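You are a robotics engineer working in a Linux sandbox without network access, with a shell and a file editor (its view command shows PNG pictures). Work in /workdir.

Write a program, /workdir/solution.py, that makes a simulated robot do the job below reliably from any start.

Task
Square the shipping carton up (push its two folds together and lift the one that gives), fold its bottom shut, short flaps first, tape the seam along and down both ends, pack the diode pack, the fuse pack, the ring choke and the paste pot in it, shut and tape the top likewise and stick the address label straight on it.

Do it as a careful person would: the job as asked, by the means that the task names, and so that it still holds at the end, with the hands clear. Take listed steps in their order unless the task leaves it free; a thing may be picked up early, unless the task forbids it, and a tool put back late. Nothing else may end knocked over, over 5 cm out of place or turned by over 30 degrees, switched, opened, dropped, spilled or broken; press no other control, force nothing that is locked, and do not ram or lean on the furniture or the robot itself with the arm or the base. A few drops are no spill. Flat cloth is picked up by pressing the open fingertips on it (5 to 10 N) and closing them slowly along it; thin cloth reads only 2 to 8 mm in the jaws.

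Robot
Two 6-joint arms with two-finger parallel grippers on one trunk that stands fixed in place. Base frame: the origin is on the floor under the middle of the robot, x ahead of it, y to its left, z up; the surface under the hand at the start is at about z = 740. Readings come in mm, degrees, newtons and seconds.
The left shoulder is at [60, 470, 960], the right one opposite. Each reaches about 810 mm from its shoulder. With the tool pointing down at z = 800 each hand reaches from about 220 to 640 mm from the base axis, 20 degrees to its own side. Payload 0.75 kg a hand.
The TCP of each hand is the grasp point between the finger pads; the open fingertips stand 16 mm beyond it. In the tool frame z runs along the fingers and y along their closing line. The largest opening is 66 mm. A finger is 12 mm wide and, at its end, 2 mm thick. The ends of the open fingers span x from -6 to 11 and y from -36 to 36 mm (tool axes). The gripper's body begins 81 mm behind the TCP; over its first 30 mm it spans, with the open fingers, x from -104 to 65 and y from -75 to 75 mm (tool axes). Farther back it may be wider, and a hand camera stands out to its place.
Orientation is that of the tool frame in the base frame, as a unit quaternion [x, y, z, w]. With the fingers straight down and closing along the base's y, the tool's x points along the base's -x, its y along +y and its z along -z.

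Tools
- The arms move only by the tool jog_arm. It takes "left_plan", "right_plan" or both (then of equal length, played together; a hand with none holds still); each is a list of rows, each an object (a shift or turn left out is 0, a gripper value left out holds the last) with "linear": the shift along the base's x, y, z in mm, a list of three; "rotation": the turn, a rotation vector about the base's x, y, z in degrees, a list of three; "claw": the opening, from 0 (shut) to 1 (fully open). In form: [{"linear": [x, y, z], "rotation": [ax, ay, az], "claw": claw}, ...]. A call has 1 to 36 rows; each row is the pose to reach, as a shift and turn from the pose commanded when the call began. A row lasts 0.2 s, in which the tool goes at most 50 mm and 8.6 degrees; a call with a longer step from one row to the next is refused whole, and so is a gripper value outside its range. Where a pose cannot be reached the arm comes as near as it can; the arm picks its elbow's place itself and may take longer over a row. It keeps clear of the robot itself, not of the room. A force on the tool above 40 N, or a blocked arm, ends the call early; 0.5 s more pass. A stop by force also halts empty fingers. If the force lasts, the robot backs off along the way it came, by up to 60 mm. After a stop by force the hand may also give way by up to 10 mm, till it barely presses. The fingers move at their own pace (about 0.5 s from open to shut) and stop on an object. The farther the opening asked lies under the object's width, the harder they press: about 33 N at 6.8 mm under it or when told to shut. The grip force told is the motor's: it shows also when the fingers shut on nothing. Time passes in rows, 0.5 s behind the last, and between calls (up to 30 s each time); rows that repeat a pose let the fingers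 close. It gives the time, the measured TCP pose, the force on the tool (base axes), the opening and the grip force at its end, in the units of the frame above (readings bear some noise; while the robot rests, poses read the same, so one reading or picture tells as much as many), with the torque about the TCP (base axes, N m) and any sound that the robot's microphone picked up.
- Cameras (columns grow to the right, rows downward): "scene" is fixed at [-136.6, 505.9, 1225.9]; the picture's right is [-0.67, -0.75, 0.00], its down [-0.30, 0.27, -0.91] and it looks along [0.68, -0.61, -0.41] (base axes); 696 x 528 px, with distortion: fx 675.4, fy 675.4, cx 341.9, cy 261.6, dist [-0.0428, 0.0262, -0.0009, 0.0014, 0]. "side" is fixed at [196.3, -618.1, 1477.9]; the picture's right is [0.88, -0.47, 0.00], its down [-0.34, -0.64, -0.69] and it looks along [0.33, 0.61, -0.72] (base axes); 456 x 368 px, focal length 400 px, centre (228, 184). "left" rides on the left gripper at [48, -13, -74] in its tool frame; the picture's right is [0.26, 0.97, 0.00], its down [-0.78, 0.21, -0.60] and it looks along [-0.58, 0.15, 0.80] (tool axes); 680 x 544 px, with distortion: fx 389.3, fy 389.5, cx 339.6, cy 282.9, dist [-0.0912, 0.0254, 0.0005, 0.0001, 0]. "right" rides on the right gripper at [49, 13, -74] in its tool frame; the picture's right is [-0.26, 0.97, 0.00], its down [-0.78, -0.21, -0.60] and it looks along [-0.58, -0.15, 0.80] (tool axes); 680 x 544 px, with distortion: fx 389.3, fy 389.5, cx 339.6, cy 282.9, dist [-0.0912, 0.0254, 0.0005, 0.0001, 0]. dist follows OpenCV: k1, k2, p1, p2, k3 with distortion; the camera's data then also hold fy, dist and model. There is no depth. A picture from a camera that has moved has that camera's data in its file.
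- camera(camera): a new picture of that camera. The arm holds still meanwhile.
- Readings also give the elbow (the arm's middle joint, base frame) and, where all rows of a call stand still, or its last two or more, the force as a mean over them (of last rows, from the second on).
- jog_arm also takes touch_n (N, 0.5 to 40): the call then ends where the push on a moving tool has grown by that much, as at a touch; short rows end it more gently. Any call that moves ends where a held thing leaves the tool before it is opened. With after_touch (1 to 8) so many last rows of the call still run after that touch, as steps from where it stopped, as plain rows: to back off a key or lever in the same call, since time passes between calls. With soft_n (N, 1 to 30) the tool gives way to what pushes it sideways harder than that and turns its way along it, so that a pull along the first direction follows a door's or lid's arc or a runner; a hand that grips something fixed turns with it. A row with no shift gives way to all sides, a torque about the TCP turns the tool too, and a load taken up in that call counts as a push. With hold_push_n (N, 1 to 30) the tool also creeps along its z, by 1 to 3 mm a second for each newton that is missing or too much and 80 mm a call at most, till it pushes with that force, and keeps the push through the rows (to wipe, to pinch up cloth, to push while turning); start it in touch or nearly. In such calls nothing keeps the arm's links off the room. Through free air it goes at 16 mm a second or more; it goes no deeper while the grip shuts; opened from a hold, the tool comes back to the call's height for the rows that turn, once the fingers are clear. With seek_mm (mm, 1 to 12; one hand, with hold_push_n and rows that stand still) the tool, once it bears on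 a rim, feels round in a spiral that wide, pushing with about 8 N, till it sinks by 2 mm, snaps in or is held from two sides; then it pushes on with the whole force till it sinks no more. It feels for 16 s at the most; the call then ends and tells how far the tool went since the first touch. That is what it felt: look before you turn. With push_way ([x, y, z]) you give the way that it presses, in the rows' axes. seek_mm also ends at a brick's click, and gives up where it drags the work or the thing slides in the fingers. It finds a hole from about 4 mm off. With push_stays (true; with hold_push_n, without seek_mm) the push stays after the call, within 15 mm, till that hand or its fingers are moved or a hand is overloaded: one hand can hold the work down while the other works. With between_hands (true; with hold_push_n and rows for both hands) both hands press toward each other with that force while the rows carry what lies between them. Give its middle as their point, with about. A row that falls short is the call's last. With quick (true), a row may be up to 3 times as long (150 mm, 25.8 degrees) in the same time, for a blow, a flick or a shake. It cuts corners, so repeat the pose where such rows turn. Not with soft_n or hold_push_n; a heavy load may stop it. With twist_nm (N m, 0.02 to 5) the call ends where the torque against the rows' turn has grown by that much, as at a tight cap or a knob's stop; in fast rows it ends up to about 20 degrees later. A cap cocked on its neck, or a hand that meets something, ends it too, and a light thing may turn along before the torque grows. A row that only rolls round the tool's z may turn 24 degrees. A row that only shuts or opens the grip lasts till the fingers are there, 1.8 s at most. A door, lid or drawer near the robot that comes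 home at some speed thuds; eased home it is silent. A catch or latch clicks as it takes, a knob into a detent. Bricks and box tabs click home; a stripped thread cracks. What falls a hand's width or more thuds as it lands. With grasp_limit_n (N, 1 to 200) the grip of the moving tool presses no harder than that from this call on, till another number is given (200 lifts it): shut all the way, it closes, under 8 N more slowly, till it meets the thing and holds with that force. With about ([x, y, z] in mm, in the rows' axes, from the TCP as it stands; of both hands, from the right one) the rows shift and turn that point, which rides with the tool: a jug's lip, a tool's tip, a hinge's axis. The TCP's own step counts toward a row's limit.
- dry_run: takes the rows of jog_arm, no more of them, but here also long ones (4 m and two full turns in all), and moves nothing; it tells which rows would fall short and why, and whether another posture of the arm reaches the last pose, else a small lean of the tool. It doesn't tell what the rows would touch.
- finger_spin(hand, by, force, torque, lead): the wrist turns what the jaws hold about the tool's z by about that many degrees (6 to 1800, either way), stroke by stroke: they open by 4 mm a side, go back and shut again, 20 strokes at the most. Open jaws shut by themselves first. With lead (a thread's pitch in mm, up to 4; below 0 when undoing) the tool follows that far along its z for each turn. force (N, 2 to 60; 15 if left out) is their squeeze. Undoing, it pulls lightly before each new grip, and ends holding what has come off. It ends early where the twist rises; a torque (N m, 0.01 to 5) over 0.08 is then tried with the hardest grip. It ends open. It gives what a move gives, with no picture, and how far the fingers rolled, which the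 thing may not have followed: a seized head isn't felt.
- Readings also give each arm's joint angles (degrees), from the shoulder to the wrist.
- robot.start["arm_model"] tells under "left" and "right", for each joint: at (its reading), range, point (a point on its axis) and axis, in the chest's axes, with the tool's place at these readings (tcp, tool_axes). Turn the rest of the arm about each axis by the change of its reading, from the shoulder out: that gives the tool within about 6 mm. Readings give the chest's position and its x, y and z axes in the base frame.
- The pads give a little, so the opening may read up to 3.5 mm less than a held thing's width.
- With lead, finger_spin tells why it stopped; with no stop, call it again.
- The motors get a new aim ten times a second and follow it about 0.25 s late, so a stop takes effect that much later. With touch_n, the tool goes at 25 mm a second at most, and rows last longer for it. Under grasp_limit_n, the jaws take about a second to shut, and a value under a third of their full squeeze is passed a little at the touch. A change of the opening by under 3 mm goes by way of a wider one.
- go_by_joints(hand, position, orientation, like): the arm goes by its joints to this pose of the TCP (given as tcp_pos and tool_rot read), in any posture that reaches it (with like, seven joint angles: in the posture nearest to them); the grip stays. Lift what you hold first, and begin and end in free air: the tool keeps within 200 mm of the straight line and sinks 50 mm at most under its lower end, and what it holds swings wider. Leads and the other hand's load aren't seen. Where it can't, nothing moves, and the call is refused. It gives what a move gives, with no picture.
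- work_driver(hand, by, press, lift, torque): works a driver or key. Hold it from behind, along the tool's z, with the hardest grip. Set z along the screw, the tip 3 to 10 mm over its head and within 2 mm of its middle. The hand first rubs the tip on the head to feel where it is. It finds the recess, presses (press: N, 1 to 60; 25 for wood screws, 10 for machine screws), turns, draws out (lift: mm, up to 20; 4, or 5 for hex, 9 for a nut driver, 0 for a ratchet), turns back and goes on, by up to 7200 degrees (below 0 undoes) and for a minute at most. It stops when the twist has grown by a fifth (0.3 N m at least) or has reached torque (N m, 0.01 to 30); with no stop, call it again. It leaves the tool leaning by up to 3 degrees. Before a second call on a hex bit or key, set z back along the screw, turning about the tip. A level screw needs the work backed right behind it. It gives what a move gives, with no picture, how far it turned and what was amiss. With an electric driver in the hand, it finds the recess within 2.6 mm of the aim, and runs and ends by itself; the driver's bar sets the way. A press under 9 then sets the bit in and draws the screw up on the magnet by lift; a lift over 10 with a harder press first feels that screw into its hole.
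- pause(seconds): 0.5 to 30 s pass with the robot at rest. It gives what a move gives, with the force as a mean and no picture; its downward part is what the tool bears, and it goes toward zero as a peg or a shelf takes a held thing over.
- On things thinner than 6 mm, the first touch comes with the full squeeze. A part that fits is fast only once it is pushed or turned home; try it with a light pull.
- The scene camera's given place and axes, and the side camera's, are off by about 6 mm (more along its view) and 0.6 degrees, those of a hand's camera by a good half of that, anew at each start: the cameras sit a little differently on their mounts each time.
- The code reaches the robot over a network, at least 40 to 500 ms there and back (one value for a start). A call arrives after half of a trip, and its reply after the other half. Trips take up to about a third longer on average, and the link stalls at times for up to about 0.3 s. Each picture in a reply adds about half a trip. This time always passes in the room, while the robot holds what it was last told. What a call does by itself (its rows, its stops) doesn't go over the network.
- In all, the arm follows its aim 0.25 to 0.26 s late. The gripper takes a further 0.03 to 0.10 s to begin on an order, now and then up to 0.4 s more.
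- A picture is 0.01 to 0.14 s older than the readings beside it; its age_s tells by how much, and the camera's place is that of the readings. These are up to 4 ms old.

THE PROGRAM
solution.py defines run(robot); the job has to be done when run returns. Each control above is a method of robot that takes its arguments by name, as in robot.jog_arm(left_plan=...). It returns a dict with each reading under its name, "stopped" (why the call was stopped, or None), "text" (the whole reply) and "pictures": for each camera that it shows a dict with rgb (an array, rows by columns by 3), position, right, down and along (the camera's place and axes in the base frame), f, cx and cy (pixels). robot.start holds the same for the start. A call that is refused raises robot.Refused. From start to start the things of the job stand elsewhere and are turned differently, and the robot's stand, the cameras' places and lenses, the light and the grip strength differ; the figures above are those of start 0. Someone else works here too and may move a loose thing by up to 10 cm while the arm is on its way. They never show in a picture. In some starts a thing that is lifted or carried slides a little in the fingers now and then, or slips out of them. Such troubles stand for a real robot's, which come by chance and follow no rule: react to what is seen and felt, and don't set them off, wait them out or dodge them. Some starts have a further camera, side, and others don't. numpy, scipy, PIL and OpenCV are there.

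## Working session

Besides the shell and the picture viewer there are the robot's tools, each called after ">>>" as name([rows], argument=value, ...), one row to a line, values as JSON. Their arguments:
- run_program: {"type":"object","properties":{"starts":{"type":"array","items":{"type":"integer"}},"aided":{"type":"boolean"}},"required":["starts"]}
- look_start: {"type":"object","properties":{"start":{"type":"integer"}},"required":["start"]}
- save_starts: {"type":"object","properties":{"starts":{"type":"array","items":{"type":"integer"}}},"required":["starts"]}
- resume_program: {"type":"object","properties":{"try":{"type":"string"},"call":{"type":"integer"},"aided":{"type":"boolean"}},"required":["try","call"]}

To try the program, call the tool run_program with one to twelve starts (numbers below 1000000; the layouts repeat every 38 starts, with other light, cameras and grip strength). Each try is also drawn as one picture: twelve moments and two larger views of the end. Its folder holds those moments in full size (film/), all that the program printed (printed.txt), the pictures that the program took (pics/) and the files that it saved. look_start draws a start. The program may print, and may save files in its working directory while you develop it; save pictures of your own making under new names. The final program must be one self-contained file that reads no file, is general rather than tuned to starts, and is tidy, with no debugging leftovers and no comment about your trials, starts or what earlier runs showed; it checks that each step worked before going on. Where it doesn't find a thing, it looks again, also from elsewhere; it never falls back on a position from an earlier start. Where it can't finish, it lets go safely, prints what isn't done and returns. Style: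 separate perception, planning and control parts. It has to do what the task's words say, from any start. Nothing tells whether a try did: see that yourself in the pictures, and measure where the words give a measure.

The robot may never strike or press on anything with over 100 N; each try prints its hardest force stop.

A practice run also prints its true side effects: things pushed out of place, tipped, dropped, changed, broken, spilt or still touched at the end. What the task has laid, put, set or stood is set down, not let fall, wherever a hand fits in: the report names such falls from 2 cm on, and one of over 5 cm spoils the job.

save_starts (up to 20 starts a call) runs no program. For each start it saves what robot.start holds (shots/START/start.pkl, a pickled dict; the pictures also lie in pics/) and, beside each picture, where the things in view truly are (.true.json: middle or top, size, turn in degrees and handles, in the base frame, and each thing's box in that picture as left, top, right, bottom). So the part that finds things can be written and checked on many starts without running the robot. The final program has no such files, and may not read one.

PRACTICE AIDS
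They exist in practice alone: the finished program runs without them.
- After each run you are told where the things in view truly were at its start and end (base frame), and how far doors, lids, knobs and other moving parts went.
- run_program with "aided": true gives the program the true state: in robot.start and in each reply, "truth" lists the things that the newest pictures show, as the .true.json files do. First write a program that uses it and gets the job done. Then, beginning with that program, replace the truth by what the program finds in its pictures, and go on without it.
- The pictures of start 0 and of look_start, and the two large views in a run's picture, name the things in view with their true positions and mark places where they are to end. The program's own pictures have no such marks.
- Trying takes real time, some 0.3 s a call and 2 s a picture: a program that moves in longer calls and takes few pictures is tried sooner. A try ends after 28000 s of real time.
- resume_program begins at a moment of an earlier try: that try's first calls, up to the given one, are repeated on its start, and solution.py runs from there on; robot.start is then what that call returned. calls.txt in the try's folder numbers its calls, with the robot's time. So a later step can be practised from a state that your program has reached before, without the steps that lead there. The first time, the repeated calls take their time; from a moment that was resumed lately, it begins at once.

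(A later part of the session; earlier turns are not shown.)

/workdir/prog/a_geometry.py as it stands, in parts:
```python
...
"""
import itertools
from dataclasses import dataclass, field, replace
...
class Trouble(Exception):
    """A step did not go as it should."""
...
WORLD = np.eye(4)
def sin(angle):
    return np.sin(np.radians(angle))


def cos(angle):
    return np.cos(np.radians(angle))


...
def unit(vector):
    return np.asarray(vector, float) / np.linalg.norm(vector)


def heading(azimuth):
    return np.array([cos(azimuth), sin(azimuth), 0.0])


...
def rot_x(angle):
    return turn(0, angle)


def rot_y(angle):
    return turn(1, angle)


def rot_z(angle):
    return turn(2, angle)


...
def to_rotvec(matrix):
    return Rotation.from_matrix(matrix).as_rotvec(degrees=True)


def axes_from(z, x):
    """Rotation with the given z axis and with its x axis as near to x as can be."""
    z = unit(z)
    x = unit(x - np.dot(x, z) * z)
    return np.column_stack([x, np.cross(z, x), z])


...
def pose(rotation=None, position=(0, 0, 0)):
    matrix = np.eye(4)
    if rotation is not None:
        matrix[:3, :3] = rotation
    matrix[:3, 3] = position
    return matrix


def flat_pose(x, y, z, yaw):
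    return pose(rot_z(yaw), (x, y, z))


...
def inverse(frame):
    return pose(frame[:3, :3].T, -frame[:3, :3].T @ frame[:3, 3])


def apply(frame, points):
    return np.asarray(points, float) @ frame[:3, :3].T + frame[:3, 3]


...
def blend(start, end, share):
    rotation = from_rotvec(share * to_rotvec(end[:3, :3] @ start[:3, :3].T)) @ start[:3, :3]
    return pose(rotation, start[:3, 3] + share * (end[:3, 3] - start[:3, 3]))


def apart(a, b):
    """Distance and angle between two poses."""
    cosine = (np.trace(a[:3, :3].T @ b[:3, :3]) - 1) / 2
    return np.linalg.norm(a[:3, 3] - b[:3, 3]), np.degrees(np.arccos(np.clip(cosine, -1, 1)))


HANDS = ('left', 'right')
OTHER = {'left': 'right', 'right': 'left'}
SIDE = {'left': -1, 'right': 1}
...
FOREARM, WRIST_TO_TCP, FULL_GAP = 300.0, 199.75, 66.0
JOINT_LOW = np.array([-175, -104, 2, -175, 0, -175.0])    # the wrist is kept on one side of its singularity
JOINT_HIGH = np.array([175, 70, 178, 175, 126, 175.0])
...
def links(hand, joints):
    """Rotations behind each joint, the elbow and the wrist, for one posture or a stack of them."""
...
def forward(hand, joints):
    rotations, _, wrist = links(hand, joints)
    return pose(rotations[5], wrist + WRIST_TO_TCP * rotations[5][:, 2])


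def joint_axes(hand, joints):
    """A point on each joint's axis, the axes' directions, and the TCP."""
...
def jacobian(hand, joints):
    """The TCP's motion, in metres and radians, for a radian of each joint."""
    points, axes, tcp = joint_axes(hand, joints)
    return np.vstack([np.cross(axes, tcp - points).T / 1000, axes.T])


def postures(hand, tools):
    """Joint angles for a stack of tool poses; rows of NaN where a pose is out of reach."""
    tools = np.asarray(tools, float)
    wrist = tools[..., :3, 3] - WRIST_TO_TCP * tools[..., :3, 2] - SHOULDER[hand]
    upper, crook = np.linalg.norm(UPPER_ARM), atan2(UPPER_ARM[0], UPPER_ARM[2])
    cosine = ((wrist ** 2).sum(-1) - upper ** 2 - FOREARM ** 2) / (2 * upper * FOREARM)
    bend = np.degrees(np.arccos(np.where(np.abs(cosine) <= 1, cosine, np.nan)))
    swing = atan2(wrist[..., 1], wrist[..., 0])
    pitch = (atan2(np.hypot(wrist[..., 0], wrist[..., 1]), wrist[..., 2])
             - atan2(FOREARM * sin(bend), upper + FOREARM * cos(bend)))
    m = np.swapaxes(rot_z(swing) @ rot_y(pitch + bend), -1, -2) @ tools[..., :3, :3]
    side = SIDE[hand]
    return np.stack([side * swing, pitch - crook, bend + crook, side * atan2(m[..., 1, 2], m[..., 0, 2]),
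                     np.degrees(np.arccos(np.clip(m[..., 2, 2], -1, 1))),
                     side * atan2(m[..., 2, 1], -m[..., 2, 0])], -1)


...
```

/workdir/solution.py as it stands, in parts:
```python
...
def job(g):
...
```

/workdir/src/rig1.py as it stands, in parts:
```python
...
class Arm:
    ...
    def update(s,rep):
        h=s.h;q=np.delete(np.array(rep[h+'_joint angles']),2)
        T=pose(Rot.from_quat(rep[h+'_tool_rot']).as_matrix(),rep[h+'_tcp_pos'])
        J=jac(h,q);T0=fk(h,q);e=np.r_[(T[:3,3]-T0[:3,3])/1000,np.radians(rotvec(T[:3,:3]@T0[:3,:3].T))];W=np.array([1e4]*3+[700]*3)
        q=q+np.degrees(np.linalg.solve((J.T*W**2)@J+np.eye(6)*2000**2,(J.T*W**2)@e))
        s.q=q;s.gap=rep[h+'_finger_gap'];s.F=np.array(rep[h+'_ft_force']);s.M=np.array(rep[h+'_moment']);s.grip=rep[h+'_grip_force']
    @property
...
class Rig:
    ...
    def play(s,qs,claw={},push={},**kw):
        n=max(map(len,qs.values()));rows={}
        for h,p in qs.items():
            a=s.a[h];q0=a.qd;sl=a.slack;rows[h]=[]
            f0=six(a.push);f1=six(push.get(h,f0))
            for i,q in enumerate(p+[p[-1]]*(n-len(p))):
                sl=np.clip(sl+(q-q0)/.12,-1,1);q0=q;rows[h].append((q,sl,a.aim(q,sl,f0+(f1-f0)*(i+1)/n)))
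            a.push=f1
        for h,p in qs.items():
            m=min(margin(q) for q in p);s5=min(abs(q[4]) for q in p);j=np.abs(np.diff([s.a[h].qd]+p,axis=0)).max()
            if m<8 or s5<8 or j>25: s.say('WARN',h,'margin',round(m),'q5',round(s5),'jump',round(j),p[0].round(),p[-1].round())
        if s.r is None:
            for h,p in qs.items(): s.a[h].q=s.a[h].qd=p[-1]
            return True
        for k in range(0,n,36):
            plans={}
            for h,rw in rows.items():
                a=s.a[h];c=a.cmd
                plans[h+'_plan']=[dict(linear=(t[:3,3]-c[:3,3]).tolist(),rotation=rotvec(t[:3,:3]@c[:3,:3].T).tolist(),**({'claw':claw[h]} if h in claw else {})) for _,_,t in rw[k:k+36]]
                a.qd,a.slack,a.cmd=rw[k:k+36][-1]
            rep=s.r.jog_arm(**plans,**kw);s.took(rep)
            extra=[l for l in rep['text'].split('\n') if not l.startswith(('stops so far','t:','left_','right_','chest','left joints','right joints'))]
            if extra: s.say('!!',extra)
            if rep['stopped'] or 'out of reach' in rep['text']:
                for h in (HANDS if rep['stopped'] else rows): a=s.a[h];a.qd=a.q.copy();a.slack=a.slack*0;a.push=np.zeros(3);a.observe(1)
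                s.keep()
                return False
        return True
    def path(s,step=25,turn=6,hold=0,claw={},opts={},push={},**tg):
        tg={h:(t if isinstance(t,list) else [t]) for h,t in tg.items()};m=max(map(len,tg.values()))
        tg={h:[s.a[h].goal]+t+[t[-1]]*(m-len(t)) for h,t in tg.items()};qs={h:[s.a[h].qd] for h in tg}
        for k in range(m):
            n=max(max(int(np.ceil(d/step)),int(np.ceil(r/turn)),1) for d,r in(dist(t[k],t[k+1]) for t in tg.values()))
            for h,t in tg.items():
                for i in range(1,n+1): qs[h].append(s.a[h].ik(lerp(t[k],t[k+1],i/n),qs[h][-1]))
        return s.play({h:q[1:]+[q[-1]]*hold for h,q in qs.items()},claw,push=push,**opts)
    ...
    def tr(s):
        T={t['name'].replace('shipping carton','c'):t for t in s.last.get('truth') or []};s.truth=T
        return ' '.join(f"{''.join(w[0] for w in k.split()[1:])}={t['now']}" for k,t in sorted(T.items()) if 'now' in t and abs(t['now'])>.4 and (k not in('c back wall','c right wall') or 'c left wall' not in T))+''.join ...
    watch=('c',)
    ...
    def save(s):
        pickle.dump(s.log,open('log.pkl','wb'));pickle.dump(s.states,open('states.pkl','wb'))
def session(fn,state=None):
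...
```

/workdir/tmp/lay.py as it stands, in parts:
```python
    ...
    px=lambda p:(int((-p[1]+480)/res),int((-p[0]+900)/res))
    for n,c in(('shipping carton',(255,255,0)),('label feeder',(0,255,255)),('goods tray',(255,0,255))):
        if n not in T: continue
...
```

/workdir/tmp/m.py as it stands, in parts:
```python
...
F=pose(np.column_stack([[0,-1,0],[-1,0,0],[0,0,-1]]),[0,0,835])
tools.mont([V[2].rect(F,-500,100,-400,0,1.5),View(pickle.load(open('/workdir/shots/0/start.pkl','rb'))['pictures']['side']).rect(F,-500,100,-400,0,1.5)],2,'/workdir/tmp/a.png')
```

```bash
cd /workdir; cat > prog/b_models.py <<'EOF'
from a_geometry import *


# ======================================================================================
# Models of the robot and the things. A block is a frame and its three half sizes.
# ======================================================================================

CORNERS = np.array(list(itertools.product((-1, 1), repeat=3)), float)
MOUNT = {'left': pose(axes_from((-0.5763, 0.1522, 0.803), np.array((0.2565, 0.9666, 0))), (48.4, -12.8, -73.9)),
         'right': pose(axes_from((-0.5763, -0.1522, 0.803), np.array((-0.2565, 0.9666, 0))), (48.4, 12.8, -73.9))}
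NO_BALLS = np.zeros((0, 4))


def block(frame, low, high):
    low, high = np.asarray(low, float), np.asarray(high, float)
    return frame @ pose(None, (low + high) / 2), np.abs(high - low) / 2


def corners(solid):
    return apply(solid[0], CORNERS * solid[1])


def balls_in(low, high, radius):
    """Rows of x, y, z and radius that fill a box."""
    axes = [np.linspace(a + radius, b - radius, int(np.ceil((b - a - 2 * radius) / (1.25 * radius))) + 1)
            if b - a > 2 * radius else [(a + b) / 2] for a, b in zip(low, high)]
    centres = np.stack(np.meshgrid(*axes), -1).reshape(-1, 3)
    return np.column_stack([centres, np.full(len(centres), radius)])


def moved_balls(frame, balls):
    return np.column_stack([apply(frame, balls[:, :3]), balls[:, 3]])


@functools.cache
def finger_balls(gap):
    slices = ((13, -3, 9, 4), (6, -4, 10, 6), (-2, -6, 11, 9), (-12, -9, 14, 13), (-25, -14, 18, 18),
              (-42, -18, 22, 22), (-64, -25, 29, 27))
    return np.vstack([balls_in((low, side * (gap + thick) / 2, z), (high, side * (gap + thick) / 2, z), max(thick / 2, 3))
                      for z, low, high, thick in slices for side in (-1, 1)])


@functools.cache
def body_balls(hand):
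    camera = 13 * SIDE[hand]
    return np.vstack([balls_in((-24, -78, -97), (24, 78, -97), 17), balls_in((-5, 0, -215), (-5, 0, -100), 36),
                      balls_in((33, camera - 21, -86), (66, camera + 21, -86), 16),
                      balls_in((25, camera, -105), (55, camera, -105), 14),
                      balls_in((-108, -27, -117), (-35, 27, -117), 22)])


def arm_balls(hand, joints, tool_balls):
    """Centres and radii of the tool's balls, then of the forearm's, for a posture or a stack of them."""
    rotations, elbow, wrist = links(hand, joints)
    tcp = wrist + WRIST_TO_TCP * rotations[5][..., 2]
    share = np.linspace(0, 1, 8)[:, None]
    forearm = elbow[..., None, :] * (1 - share) + wrist[..., None, :] * share
    tool = tcp[..., None, :] + tool_balls[:, :3] @ np.swapaxes(rotations[5], -1, -2)
    return np.concatenate([tool, forearm], -2), np.append(tool_balls[:, 3], (62, 55, 45, 40, 40, 40, 38, 40))


LENGTH, WIDTH, HEIGHT, FLAP, BOARD = 200.0, 140.0, 91.0, 70.0, 3.5
SHORT_HINGE, LONG_HINGE = 42.0, 45.5
OUTER = np.array([LENGTH + 2 * BOARD, WIDTH + 2 * BOARD, HEIGHT + 2 * BOARD]) / 2
UPRIGHT, SHUT = (0, 0, 0, 0), (90, 90, 90, 90)


@dataclass(frozen=True)
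class Carton:
    """The frame lies in the middle of the squared carton, x along the seam, z toward the flaps in work.

    skew is the angle between the walls. up and down hold the flaps' angles from straight out,
    for the walls at +x, -x, +y and -y.
    """
    frame: np.ndarray
    skew: float = 90.0
    up: tuple = UPRIGHT
    down: tuple = UPRIGHT

    def walls(self):
        """For each wall: a frame on its inner face with x outward, its half length and its hinges' height."""
        slant = WIDTH * heading(self.skew)
        base = np.array([0, -WIDTH / 2, 0])
        places = ((base + X * LENGTH / 2 + slant / 2, self.skew - 90), (base - X * LENGTH / 2 + slant / 2, self.skew + 90),
                  (base + slant, 90), (base, -90))
        return [(self.frame @ flat_pose(*middle, yaw), half, hinge) for (middle, yaw), half, hinge in
                zip(places, (WIDTH / 2, WIDTH / 2, LENGTH / 2, LENGTH / 2), (SHORT_HINGE,) * 2 + (LONG_HINGE,) * 2)]

    def blocks(self):
        solids = []
        for (wall, half, hinge), up, down in zip(self.walls(), self.up, self.down):
            solids.append(block(wall, (0, -half, -hinge), (BOARD, half, hinge)))
            for end, angle in ((1, up), (-1, down)):
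                flap = wall @ pose(rot_y(-end * angle), (0, 0, end * hinge))
                solids.append(block(flap, (0, 1.5 - half, 0), (BOARD, half - 1.5, end * FLAP)))
        return solids

    def at(self, frame):
        return replace(self, frame=frame)


# The tape gun's frame lies in its roller: x from the handle to the nose, z along the roller.
GUN_HALF = 29.0
GUN_WEIGHT, GUN_MIDDLE = 5.0, np.array([-110, 45, 0.0])
GUN_BLOCKS = (((-162, 4, -29), (-52, 114, 29)), ((-296, 20, -29), (-160, 44, 20)), ((-60, -14, -29), (14, 40, 35)))
GUN_BALLS = np.vstack([balls_in((-296, 21, -14), (-160, 43, 14), 13), balls_in((-60, -12, -29), (12, 12, 40), 12),
                       balls_in((-50, 12, -29), (-8, 30, 29), 9),
                       [(-107 + 36 * cos(a), 59 + 36 * sin(a), z, 20) for a in range(0, 360, 30) for z in (-9, 9)]])
ROLLER = 12.5

FEEDER_SIZE = np.array([118, 120, 75.0])
LABEL_SIZE = np.array([114, 76.0])
TRAY_SIZE = np.array([210, 170, 12.0])
TRAY_FLOOR = 5.0
GOODS = {'diode pack': np.array([80, 45, 28.0]), 'fuse pack': np.array([60, 40, 30.0]),
         'ring choke': np.array([46, 46, 22.0]), 'paste pot': np.array([46, 46, 30.0])}
ROUND = ('ring choke', 'paste pot')


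def standing(frame, size):
    """The block of a thing whose frame lies in the middle of its foot."""
    return block(frame, size * (-0.5, -0.5, 0), size * (0.5, 0.5, 1))


@dataclass
class Scene:
    """What is known of the room. Until a part of it is seen, a generous block stands for it."""
    table: float = 741.0
    edge: float = 280.0
    card: list = field(default_factory=lambda: [block(WORLD, (630, -600, 740), (900, 500, 1020))])
    carton: Carton = None
    gun: np.ndarray = None
    feeder: np.ndarray = None
    label: np.ndarray = None
    tray: np.ndarray = None
    goods: dict = field(default_factory=dict)

    def solids(self):
        found = {'table': [block(WORLD, (self.edge, -1000, 600), (1200, 1000, self.table))],
                 'stand': [block(WORLD, (-300, -700, 600), (170, 700, 835))], 'card': self.card}
        if self.carton is not None:
            found['carton'] = self.carton.blocks()
        if self.gun is not None:
            found['gun'] = [block(self.gun, *extent) for extent in GUN_BLOCKS]
        if self.feeder is not None:
            found['feeder'] = [standing(self.feeder, FEEDER_SIZE)]
        if self.label is not None:
            found['label'] = [standing(self.label, np.append(LABEL_SIZE, 2))]
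        if self.tray is not None:
            found['tray'] = [standing(self.tray, TRAY_SIZE)]
        found.update({name: [standing(frame, GOODS[name])] for name, frame in self.goods.items()})
        if self.feeder is None or self.carton is None:
            found['unseen'] = [block(WORLD, (240, -800, 740), (900, 500, self.table + 90))]
        return found

    def blocks(self, *spared):
        return [solid for name, solids in self.solids().items() if name not in spared for solid in solids]
EOF
sed -i 's/^import itertools$/import functools\nimport itertools/' prog/a_geometry.py
cat > prog/d_planning.py <<'EOF'
from b_models import *


# ======================================================================================
# Planning: clearances, free ways, and the choice among ways to hold the hand
# ======================================================================================

JOINT_WEIGHT = np.array([1.5, 1.5, 1.2, 0.5, 0.6, 0.3])
AMPLE = 20.0           # a margin beyond which one way is as safe as another
FREE_ELBOW, LOADED_ELBOW = 48.0, 62.0    # a straighter arm reads its own weight as an overload


def block_gaps(centres, radii, blocks):
    """For each posture the least distance between its balls and the blocks."""
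    least = np.full(centres.shape[:-2], np.inf)
    if centres.size == 0:
        return least
    cloud = centres.reshape(-1, 3)
    low, high = cloud.min(0) - 120, cloud.max(0) + 120
    for frame, half in blocks:
        reach = np.abs(frame[:3, :3]) @ half
        if (frame[:3, 3] - reach < high).all() and (frame[:3, 3] + reach > low).all():
            beyond = np.abs((centres - frame[:3, 3]) @ frame[:3, :3]) - half
            outside = np.maximum(beyond, 0)
            distance = np.sqrt(np.einsum('...i,...i', outside, outside))
            least = np.minimum(least, (np.where(distance > 0, distance, -5) - radii).min(-1))
    return least


def ball_gaps(centres, radii, others, other_radii):
    """For each posture the least distance between its balls and some other balls."""
    square = (centres ** 2).sum(-1)[..., None] + (others ** 2).sum(-1) - 2 * centres @ others.T
    return ((np.sqrt(np.maximum(square, 0)) - other_radii).min(-1) - radii).min(-1)


def joint_margin(joints, elbow=FREE_ELBOW):
    """How far each posture keeps from the joints' ends, the wrist's singularity and a straight elbow."""
    low = JOINT_LOW + (0, 0, elbow - 12, 0, 6, 0)
    return np.nan_to_num(np.minimum(joints - low, JOINT_HIGH - joints).min(-1) - 5, nan=-99)


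@dataclass
class Reach:
    """What a hand has to keep clear of along a row of poses.

    The whole hand clears the blocks; only its body clears those of near, which holds a list of
    blocks for each pose; other holds the other arm's balls for each pose.
    """
    hand: str
    blocks: list
    near: list = None
    gap: float = 0
    load: np.ndarray = field(default_factory=lambda: NO_BALLS)
    elbow: float = FREE_ELBOW
    other: list = None

    def margins(self, ways):
        """The least margin, in mm or degrees, of each of several equally long rows of tool poses."""
        joints = postures(self.hand, np.array(ways))
        margin = joint_margin(joints, self.elbow).min(-1)
        margin[np.nan_to_num(np.abs(np.diff(joints, axis=1))).max((1, 2), initial=0) > 150] = -99
        chosen = np.flatnonzero(margin > -10)
        front = np.vstack([finger_balls(round(self.gap)), self.load])
        for step in range(joints.shape[1]):
            centres, radii = arm_balls(self.hand, joints[chosen, step], np.vstack([front, body_balls(self.hand)]))
            gaps = block_gaps(centres, radii, self.blocks)
            if self.near:
                gaps = np.minimum(gaps, block_gaps(centres[:, len(front):], radii[len(front):], self.near[step]))
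            if self.other:
                gaps = np.minimum(gaps, ball_gaps(centres, radii, *self.other[step]))
            margin[chosen] = np.minimum(margin[chosen], gaps)
            chosen = chosen[margin[chosen] > -10]
        return margin

    def best(self, way, options, cost=lambda *option: 0):
        """The score and the option whose poses way(*option) leave most margin, less its cost."""
        options = list(options)
        margins = self.margins([way(*option) for option in options])
        scores = np.minimum(margins, AMPLE + (margins - AMPLE) / 20) - [cost(*option) for option in options]
        scores[margins < 0] = margins[margins < 0] - 50
        pick = int(np.argmax(scores))
        return scores[pick], options[pick]


def free_way(hand, start, goal, tool_balls, blocks, other, rng, berth=20.0):
    """Postures to pass through from start to goal; the berth shrinks only where an end lies closer."""
    def gaps(joints):
        centres, radii = arm_balls(hand, joints, tool_balls)
        return np.minimum(block_gaps(centres, radii, blocks), ball_gaps(centres, radii, *other))

    def span(difference):
        return np.linalg.norm(difference * JOINT_WEIGHT, axis=-1)

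    ends = np.array([start, goal])
    end_gaps = gaps(ends)

    def clear(a, b):
        joints = np.linspace(a, b, int(span(b - a) / 2) + 2)[1:]
        needed = np.minimum(berth, (end_gaps - 1 + 1.5 * span(joints[:, None] - ends)).min(1))
        return gaps(joints) > needed

    def grow(tree, toward):
        """Extends the tree; tells whether it grew and whether it got there."""
        nearest = int(np.argmin(span(np.array([node for node, _ in tree]) - toward)))
        node = tree[nearest][0]
        free = clear(node, toward)
        count = len(free) if free.all() else int(np.argmin(free)) - 1
        if count > 0:
            tree.append((node + (toward - node) * count / len(free), nearest))
        return count > 0, count == len(free)

    def to_root(tree):
        index, nodes = len(tree) - 1, []
        while index is not None:
            node, index = tree[index]
            nodes.append(node)
        return nodes

    def shortened(way):
        for _ in range(40):
            along = np.append(0, np.cumsum(span(np.diff(way, axis=0))))
            cut = np.sort(rng.uniform(-0.15, 1.15, 2).clip(0, 1)) * along[-1]
            a, b = np.array([np.interp(cut, along, joint) for joint in way.T]).T
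            if ((along > cut[0]) & (along < cut[1])).any() and clear(a, b).all():
                way = np.vstack([way[along < cut[0]], a, b, way[along > cut[1]]])
        return way

    if clear(start, goal).all():
        return ends
    trees = ([(start, None)], [(goal, None)])
    low = np.maximum(ends.min(0) - (25, 55, 10, 50, 50, 50), JOINT_LOW + (10, 10, 50, 10, 16, 10))
    high = np.minimum(ends.max(0) + (25, 10, 45, 50, 50, 50), JOINT_HIGH - 10)
    for attempt in range(600):
        first, second = trees[attempt % 2], trees[1 - attempt % 2]
        if grow(first, low + rng.random(6) * (high - low))[0] and grow(second, first[-1][0])[1]:
            return shortened(np.array(to_root(trees[0])[::-1] + to_root(trees[1])[1:]))
    raise Trouble(f'no free way for the {hand} arm')


def joint_rows(hand, way):
    """The way cut into postures that lie one row apart."""
    rows = []
    for a, b in zip(way, way[1:]):
        for count in itertools.count(max(int(np.abs(b - a).max() / 10), 1)):
            part = np.linspace(a, b, count + 1)
            tools = [forward(hand, joints) for joints in part]
            if (np.max([apart(p, q) for p, q in zip(tools, tools[1:])], axis=0) < (30, 6.5)).all():
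                break
        rows += list(part[1:])
    return rows
EOF
cat > prog/e_control.py <<'EOF'
from c_perception import *
from d_planning import *


# ======================================================================================
# Control: soft joints, so each aim is offset by sag, friction and the push that is wanted
# ======================================================================================

SAG = np.array([0, 0.13, 0.12, 0.7, 0.3, 0])        # degrees for each N m of the arm's own weight
LAG = np.array([0.12, 0.7, 0.42, 0.15, 0.2, 0.1])   # degrees by which friction holds a joint back
GIVE = np.array([0.7, 0.13, 0.12, 0.7, 0.3, 6])     # degrees for each N m from outside
ROWS_A_CALL = 36


class Stopped(Trouble):
    """The robot ended a move early."""


def own_weight(hand, joints):
    """The torques that gravity puts on the joints."""
    points, axes, tcp = joint_axes(hand, joints)
    middles = ((points[1] + points[2]) / 2, (points[2] + points[3]) / 2, points[3] + 70 * unit(tcp - points[3]))
    torques = np.zeros(6)
    for middle, mass, carriers in zip(middles, (0.8, 0.9, 0.8), (2, 3, 6)):
        moments = np.cross(middle - points[:carriers], -9.81e-3 * mass * Z)
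        torques[:carriers] += (axes[:carriers] * moments).sum(1)
    return torques


def wrench(force=(0, 0, 0), moment=(0, 0, 0)):
    return np.append(force, moment).astype(float)


class Arm:
    """One arm's calibration, readings and aim. Joint angles are true ones: readings plus offsets."""

    def __init__(self, hand, reply):
        self.hand = hand
        self.offsets, self.mount = np.zeros(6), MOUNT[hand]
        self.load = NO_BALLS
        self.read(reply)
        self.opening = self.gap
        self.let_be()

    def read(self, reply):
        """Takes the readings in; the pose, which is told more finely, refines the joint angles."""
        hand = self.hand
        joints = np.delete(np.array(reply[hand + '_joint angles'], float), 2)
        tool = forward(hand, joints)
        rotation = Rotation.from_quat(reply[hand + '_tool_rot']).as_matrix() @ tool[:3, :3].T
        error = np.append((reply[hand + '_tcp_pos'] - tool[:3, 3]) / 1000, np.radians(to_rotvec(rotation)))
        motion = jacobian(hand, joints)
        weighted = motion.T * np.repeat((5.0, 0.35), 3) ** 2
        self.readings = joints + np.degrees(np.linalg.solve(weighted @ motion + np.eye(6), weighted @ error))
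        self.gap = reply[hand + '_finger_gap']
        self.force, self.moment = np.array(reply[hand + '_ft_force']), np.array(reply[hand + '_moment'])

    @property
    def joints(self):
        return self.readings + self.offsets

    @property
    def tool(self):
        return forward(self.hand, self.joints)

    @property
    def goal(self):
        return forward(self.hand, self.target)

    @property
    def camera(self):
        return self.tool @ self.mount

    def tool_balls(self, gap=None):
        return np.vstack([finger_balls(round(self.opening if gap is None else gap)), self.load, body_balls(self.hand)])

    def balls(self):
        return arm_balls(self.hand, self.target, self.tool_balls())

    def aim(self, joints, slack, push):
        """The pose to command so that the arm rests in this posture and pushes as wanted."""
        joints = joints - self.offsets
        return forward(self.hand, joints - SAG * own_weight(self.hand, joints) + LAG * slack
                       + GIVE * (jacobian(self.hand, joints).T @ push))

    def let_be(self):
        """Takes the place where the arm is as its aim, as the robot does after a stop."""
        self.target, self.slack, self.push = self.joints, np.zeros(6), wrench()
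        self.command = self.aim(self.joints, self.slack, self.push)

    def observe(self, gain):
        """Corrects the idea of the commanded pose by where the free arm has come to rest."""
        self.command = blend(self.command, self.aim(self.joints, self.slack, self.push), gain)

    def recalibrate(self, offsets, mount):
        self.target = self.target + offsets - self.offsets
        self.offsets, self.mount = offsets, mount


class Rig:
    """Both arms and the cameras."""

    def __init__(self, robot, scene):
        self.robot, self.scene = robot, scene
        self.arms = {hand: Arm(hand, robot.start) for hand in HANDS}
        self.fixed = {name: camera_pose(picture) for name, picture in robot.start['pictures'].items() if name not in HANDS}
        self.heard = ''
        self.rng = np.random.default_rng(0)

    def __getitem__(self, hand):
        return self.arms[hand]

    def take(self, reply):
        if 'left_tcp_pos' in reply:
            for arm in self.arms.values():
                arm.read(reply)
        self.heard += ''.join(line for line in reply['text'].splitlines() if line.startswith('heard'))
        return reply

    def play(self, rows, gaps=None, pushes=None):
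        """Plays postures for one or both hands, while the pushes go over to the new ones."""
        gaps, pushes = gaps or {}, pushes or {}
        count = max(map(len, rows.values()))
        steps = {}
        for hand, way in rows.items():
            arm = self[hand]
            arm.opening = gaps.get(hand, arm.opening)
            last, slack, steps[hand] = arm.target, arm.slack, []
            wanted = np.append(pushes.get(hand, arm.push), np.zeros(3))[:6]
            for joints, push in zip(list(way) + [way[-1]] * (count - len(way)), np.linspace(arm.push, wanted, count + 1)[1:]):
                slack, last = np.clip(slack + (joints - last) / 0.12, -1, 1), joints
                steps[hand].append((joints, slack, push, arm.aim(joints, slack, push)))
        for first in range(0, count, ROWS_A_CALL):
            plans = {}
            for hand in rows:
                arm, part = self[hand], steps[hand][first:first + ROWS_A_CALL]
                claw = {'claw': min(gaps[hand] / FULL_GAP, 1.0)} if hand in gaps else {}
                plans[hand + '_plan'] = [dict(linear=(aim[:3, 3] - arm.command[:3, 3]).tolist(), **claw,
                                              rotation=to_rotvec(aim[:3, :3] @ arm.command[:3, :3].T).tolist())
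                                         for *_, aim in part]
            reply = self.take(self.robot.jog_arm(**plans))
            for hand in rows:
                arm = self[hand]
                arm.target, arm.slack, arm.push, arm.command = steps[hand][first:first + ROWS_A_CALL][-1]
            if reply['stopped'] or 'out of reach' in reply['text']:
                for hand in HANDS if reply['stopped'] else rows:
                    self[hand].let_be()
                raise Stopped(reply['stopped'] or 'out of reach')

    def move(self, step=20, turning=6, hold=0, gaps=None, pushes=None, **goals):
        """Straight moves through a pose or a list of poses for each hand, in step with each other."""
        goals = {hand: way if isinstance(way, list) else [way] for hand, way in goals.items()}
        legs = max(map(len, goals.values()))
        goals = {hand: [self[hand].goal] + way + way[-1:] * (legs - len(way)) for hand, way in goals.items()}
        tools = {hand: [] for hand in goals}
        for leg in range(legs):
            spans = np.array([apart(way[leg], way[leg + 1]) for way in goals.values()]) / (step, turning)
            count = max(int(np.ceil(spans.max() - 0.01)), 1)
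            for hand, way in goals.items():
                tools[hand] += [blend(way[leg], way[leg + 1], k / count) for k in range(1, count + 1)]
        rows = {hand: postures(hand, way + way[-1:] * hold) for hand, way in tools.items()}
        for hand, way in rows.items():
            if not np.abs(np.diff(np.vstack([self[hand].target, way]), axis=0)).max() < 90:
                raise Trouble(f'the {hand} arm cannot follow a straight way')
        self.play(rows, gaps, pushes)

    def stay(self, rows, gaps=None, pushes=None):
        """Changes openings or pushes on the spot."""
        self.play({hand: [self[hand].target] * rows for hand in {*(gaps or ()), *(pushes or ())}}, gaps, pushes)

    def travel(self, hand, goal, gap=None, spared=(), hold=0):
        """Goes through free air to a pose or a posture."""
        arm = self[hand]
        goal = np.asarray(goal, float) if np.ndim(goal) == 1 else postures(hand, goal)
        if not np.isfinite(goal).all():
            raise Trouble(f'a pose is out of the {hand} arm\'s reach')
        balls = arm.tool_balls(None if gap is None else max(gap, arm.opening))
        way = free_way(hand, arm.target, goal, balls, self.scene.blocks(*spared), self[OTHER[hand]].balls(), self.rng)
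        self.play({hand: joint_rows(hand, way) + [goal] * hold}, None if gap is None else {hand: gap})
        arm.observe(0.4)

    def settle(self, *hands, within=1.5, tries=3):
        """Brings free hands closer to their goals."""
        for _ in range(tries):
            rows = {}
            for hand in hands:
                arm = self[hand]
                distance, angle = apart(arm.tool, arm.goal)
                if distance > within or angle > 0.8:
                    arm.observe(1)
                    rows[hand], arm.target = [arm.target] * 2, arm.joints
            if not rows:
                return
            self.play(rows)

    def wait(self, seconds):
        self.take(self.robot.pause(seconds=seconds))

    def picture(self, camera):
        picture = self.take(self.robot.camera(camera=camera))['pictures'][camera]
        balls = [arm_balls(hand, arm.joints, arm.tool_balls(arm.gap)) for hand, arm in self.arms.items()]
        return View(camera, picture, self[camera].camera if camera in HANDS else self.fixed[camera],
                    np.vstack([np.column_stack(pair) for pair in balls]),
                    self[camera].readings if camera in HANDS else None)
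EOF
cat > prog/c_perception.py <<'EOF'
from b_models import *


def camera_pose(picture):
    return pose(axes_from(picture['along'], np.array(picture['right'])), picture['position'])


class View:
    def __init__(self, name, picture, frame, arms, readings):
        self.name, self.frame, self.arms, self.readings = name, frame, arms, readings
EOF
cat > prog/f_job.py <<'EOF'
from e_control import *

LOOKS = {'left': ((50, 34, 76, -86, 25, -122), (51, 32, 71, -15, 49, 25), (66, 44, 76, -100, 72, -11), (56, 43, 68, -72, 40, 74),
                  (51, 16, 82, 14, 26, 121), (29, -32, 134, 48, 27, 21), (80, 1, 135, -90, 63, 12)),
         'right': ((64, 37, 84, -82, 68, -112), (47, 29, 73, -55, 62, -12), (58, 42, 69, -65, 51, 120), (35, 25, 72, 10, 63, 24),
                   (-6, 2, 111, 73, 48, 64), (44, -35, 154, -77, 22, 5), (65, -29, 144, -107, 35, -111))}
REST = {'left': (20, -20, 120, 0, 70, 20), 'right': (20, -20, 120, 0, 70, 20)}


class Job:
    def __init__(self, robot):
        self.scene = Scene()
        self.rig = Rig(robot, self.scene)

    def look_at(self, hand, point, azimuth, elevation, distance):
        """Puts the hand's camera where it sees the point from about that side."""
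        arm = self.rig[hand]

        def way(swing, rise, far, roll):
            ray = -(heading(azimuth + swing) * cos(elevation + rise) + Z * sin(elevation + rise))
            camera = axes_from(ray, np.cross(ray, heading(azimuth + swing) - Z)) @ rot_z(roll) @ rot_x(-12)
            return [pose(camera, point - ray * distance * far) @ inverse(arm.mount)]

        def cost(swing, rise, far, roll):
            return abs(swing) / 8 + abs(rise) / 4 + abs(far - 1) * 20 + abs(roll) / 40

        reach = Reach(hand, self.scene.blocks(), gap=FULL_GAP, other=[self.rig[OTHER[hand]].balls()])
        score, option = reach.best(way, itertools.product((-60, -30, 0, 30, 60), (-24, -12, 0, 12), (0.8, 1, 1.25), range(-150, 181, 30)), cost)
        print('look', hand, score, option)
        if score > -40:
            self.rig.travel(hand, way(*option)[0], FULL_GAP, hold=3)
            return self.rig.picture(hand)

    def collect(self):
        rig = self.rig
        rig.travel('right', REST['right'])
        for hand in HANDS:
            for posture in LOOKS[hand]:
                rig.travel(hand, posture, hold=3)
                rig.picture(hand)
            rig.travel(hand, REST[hand], hold=3)
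            rig.picture(hand)
        for name in rig.fixed:
            rig.picture(name)
        self.look_at('left', np.array([470, 190, 770]), 160, 70, 400)
        self.look_at('left', np.array([560, 200, 760]), 180, 65, 300)
        self.look_at('left', np.array([460, -60, 745]), 130, 60, 380)
        self.look_at('right', np.array([460, -180, 745]), -130, 65, 400)
        self.look_at('right', np.array([440, -480, 770]), -170, 75, 400)

    def stages(self):
        return [('collect', self.collect)]
EOF
cat > build.py <<'EOF'
"""build.py [final] | [key=value ...]: writes solution.py; the dev form loads dev.py with those settings."""
import glob,re,sys
parts=[re.sub(r'^(from [a-z]_\w+ import \*\n)+\s*','',open(p).read()) for p in sorted(glob.glob('/workdir/prog/[a-z]_*.py'))]
code='\n\n'.join(parts)
open('/workdir/tmp/whole.py','w').write(code)
if sys.argv[1:]!=['final']:
    code+=f"\n\nSETTINGS = dict({', '.join(sys.argv[1:])})\n"+open('/workdir/dev.py').read()
open('/workdir/solution.py','w').write(code)
EOF
cat > dev.py <<'EOF'
import sys, pickle, glob, time, traceback, os
np.set_printoptions(precision=1, suppress=True, linewidth=200)
class Spy:
    """counts calls, keeps pictures and truth"""
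    def __init__(s, robot): s.r=robot; s.start=robot.start; s.Refused=robot.Refused; s.n=0; s.truth={}; s.last=robot.start; s.note(robot.start)
    def note(s, rep):
        s.fresh={t['name'].replace('shipping carton','c'):t for t in rep.get('truth') or []}; s.truth.update(s.fresh); s.last=rep
    def __getattr__(s, name):
        def call(**kw):
            rep=getattr(s.r,name)(**kw); s.n+=1; s.note(rep)
            extra=[l for l in rep['text'].split('\n') if not l.startswith(('stops so far','t:','left_','right_','chest','left joints','right joints'))]
            if extra and name!='camera': print(s.n,'!!',extra)
            return rep
        return call
SHOTS=[]; SPY=None; STAGE=['']
_picture=Rig.picture
def picture(self, camera):
    v=_picture(self,camera)
    if SPY is not None:
        p=dict(SPY.last['pictures'][camera]); p['jpg']=cv2.imencode('.png',p.pop('rgb'))[1]
        SHOTS.append(dict(n=SPY.n,stage=STAGE[0],cam=camera,pic=p,frame=v.frame,arms=v.arms,readings=v.readings,truth=dict(SPY.truth),fresh=list(SPY.fresh)))
    return v
Rig.picture=picture
def plain(x):
    if isinstance(x,(Arm,Rig,Scene,Job,Carton)): return ('@',type(x).__name__,{k:plain(v) for k,v in vars(x).items() if k not in('robot',) and not(k=='scene' and isinstance(x,Rig))})
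    if isinstance(x,dict): return {k:plain(v) for k,v in x.items()}
    return x
def rich(x):
    if isinstance(x,tuple) and len(x)==3 and isinstance(x[0],str) and x[0]=='@':
        o=object.__new__(globals()[x[1]]); vars(o).update({k:rich(v) for k,v in x[2].items()}); return o
    if isinstance(x,dict): return {k:rich(v) for k,v in x.items()}
    return x
def tr():
    T=SPY.fresh if SPY else {}
    c=T.get('c')
    return ' '.join(f"{''.join(w[0] for w in k.split()[1:])}={t['now']:.0f}" for k,t in sorted(T.items()) if 'now' in t and abs(t['now'])>1.4 and (k not in('c back wall','c right wall') or 'c left wall' not in T))+(f" c{np.array(c['centre'],int)}y{c['yaw']:.0f}t{c['tilt']}" if c else '')
def dbg(tag, *hands):
    g=JOB.rig
    print(SPY.n if SPY else '',tag,*[f'| {h[0]} e{(g[h].tool-g[h].goal)[:3,3].round().astype(int)} F{g[h].force.round().astype(int)} gap{g[h].gap:.0f}' for h in hands],tr())
if os.path.exists('/workdir/patch.py'): exec(open('/workdir/patch.py').read())
def run(robot):
    global SPY, JOB
    sys.stdout=open('out.txt','w',buffering=1); SPY=Spy(robot); JOB=job=Job(SPY); first=0; states={}; t0=time.time()
    if 'resume' in SETTINGS:
        r,first=SETTINGS['resume']; states=pickle.load(open(glob.glob(f'/workdir/runs/{r:03d}_*/states.pkl')[0],'rb'))
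        SPY.n,state,SPY.truth=states[first]; vars(job).update(vars(rich(state))); job.rig.robot=SPY; job.rig.scene=job.scene; job.rig.take(robot.start)
    try:
        for k,(name,stage) in list(enumerate(job.stages()))[first:SETTINGS.get('until',99)]:
            states[k]=pickle.loads(pickle.dumps((SPY.n,plain(job),SPY.truth))); STAGE[0]=k; print(f'== stage {k} {name} call {SPY.n} real {time.time()-t0:.0f}s')
            job.attempt(stage) if hasattr(job,'attempt') and not SETTINGS.get('once') else stage()
            states[k+1]=pickle.loads(pickle.dumps((SPY.n,plain(job),SPY.truth))); dbg('done')
    except Exception: print(SPY.n,traceback.format_exc(limit=-4))
    print(f'== end call {SPY.n} real {time.time()-t0:.0f}s cpu {time.process_time():.0f}')
    pickle.dump(states,open('states.pkl','wb')); pickle.dump(SHOTS,open('shots.pkl','wb'))
EOF
cat > fake.py <<'EOF'
"""Offline stand-in for the robot: the arms simply go where they are told."""
import sys,pickle
G={};exec(compile(open('/workdir/solution.py').read(),'/workdir/solution.py','exec'),G);globals().update(G)
class Fake:
    class Refused(Exception): pass
    def __init__(s,n): s.start=pickle.load(open(f'/workdir/shots/{n}/start.pkl','rb'))
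COUNT=dict(calls=0,rows=0,pics=0)
def play(self,rows,gaps=None,pushes=None):
    n=max(map(len,rows.values()));COUNT['calls']+=(n+35)//36;COUNT['rows']+=n
    for h,w in rows.items():
        a=self[h];w=np.array(w);m=joint_margin(w).min()
        if m<0 and VERBOSE: print('   margin',h,round(m),w[joint_margin(w).argmin()].round())
        a.target=w[-1];a.readings=w[-1]-a.offsets
        if gaps and h in gaps: a.opening=a.gap=gaps[h]
def picture(self,c): COUNT['pics']+=1
Rig.play=play;Rig.picture=picture;Rig.wait=lambda s,t:None;VERBOSE=True
if __name__=='__main__':
    for n in map(int,sys.argv[1:]):
        G['JOB']=job=Job(Fake(n))
        for name,stage in job.stages(): stage()
        print(n,COUNT)
EOF
python build.py && time python fake.py 0 5
```

```text
look left 20.06603178576642 (0, 0, 1, 0)
look left 20.12721796947951 (0, 0, 1, 0)
look left 18.996385749235394 (0, 0, 1, -60)
look right 20.77633555996203 (0, 0, 1, 0)
look right 19.73850051268022 (0, 0, 1, 0)
0 {'calls': 27, 'rows': 524, 'pics': 23}
look left 20.06603178576642 (0, 0, 1, 0)
look left 20.12721796947951 (0, 0, 1, 0)
look left 18.996385749235394 (0, 0, 1, -60)
look right 20.77633555996203 (0, 0, 1, 0)
look right 19.73850051268022 (0, 0, 1, 0)
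5 {'calls': 54, 'rows': 1047, 'pics': 46}
real	0m10.484s
user	0m7.753s
sys	0m0.881s
```

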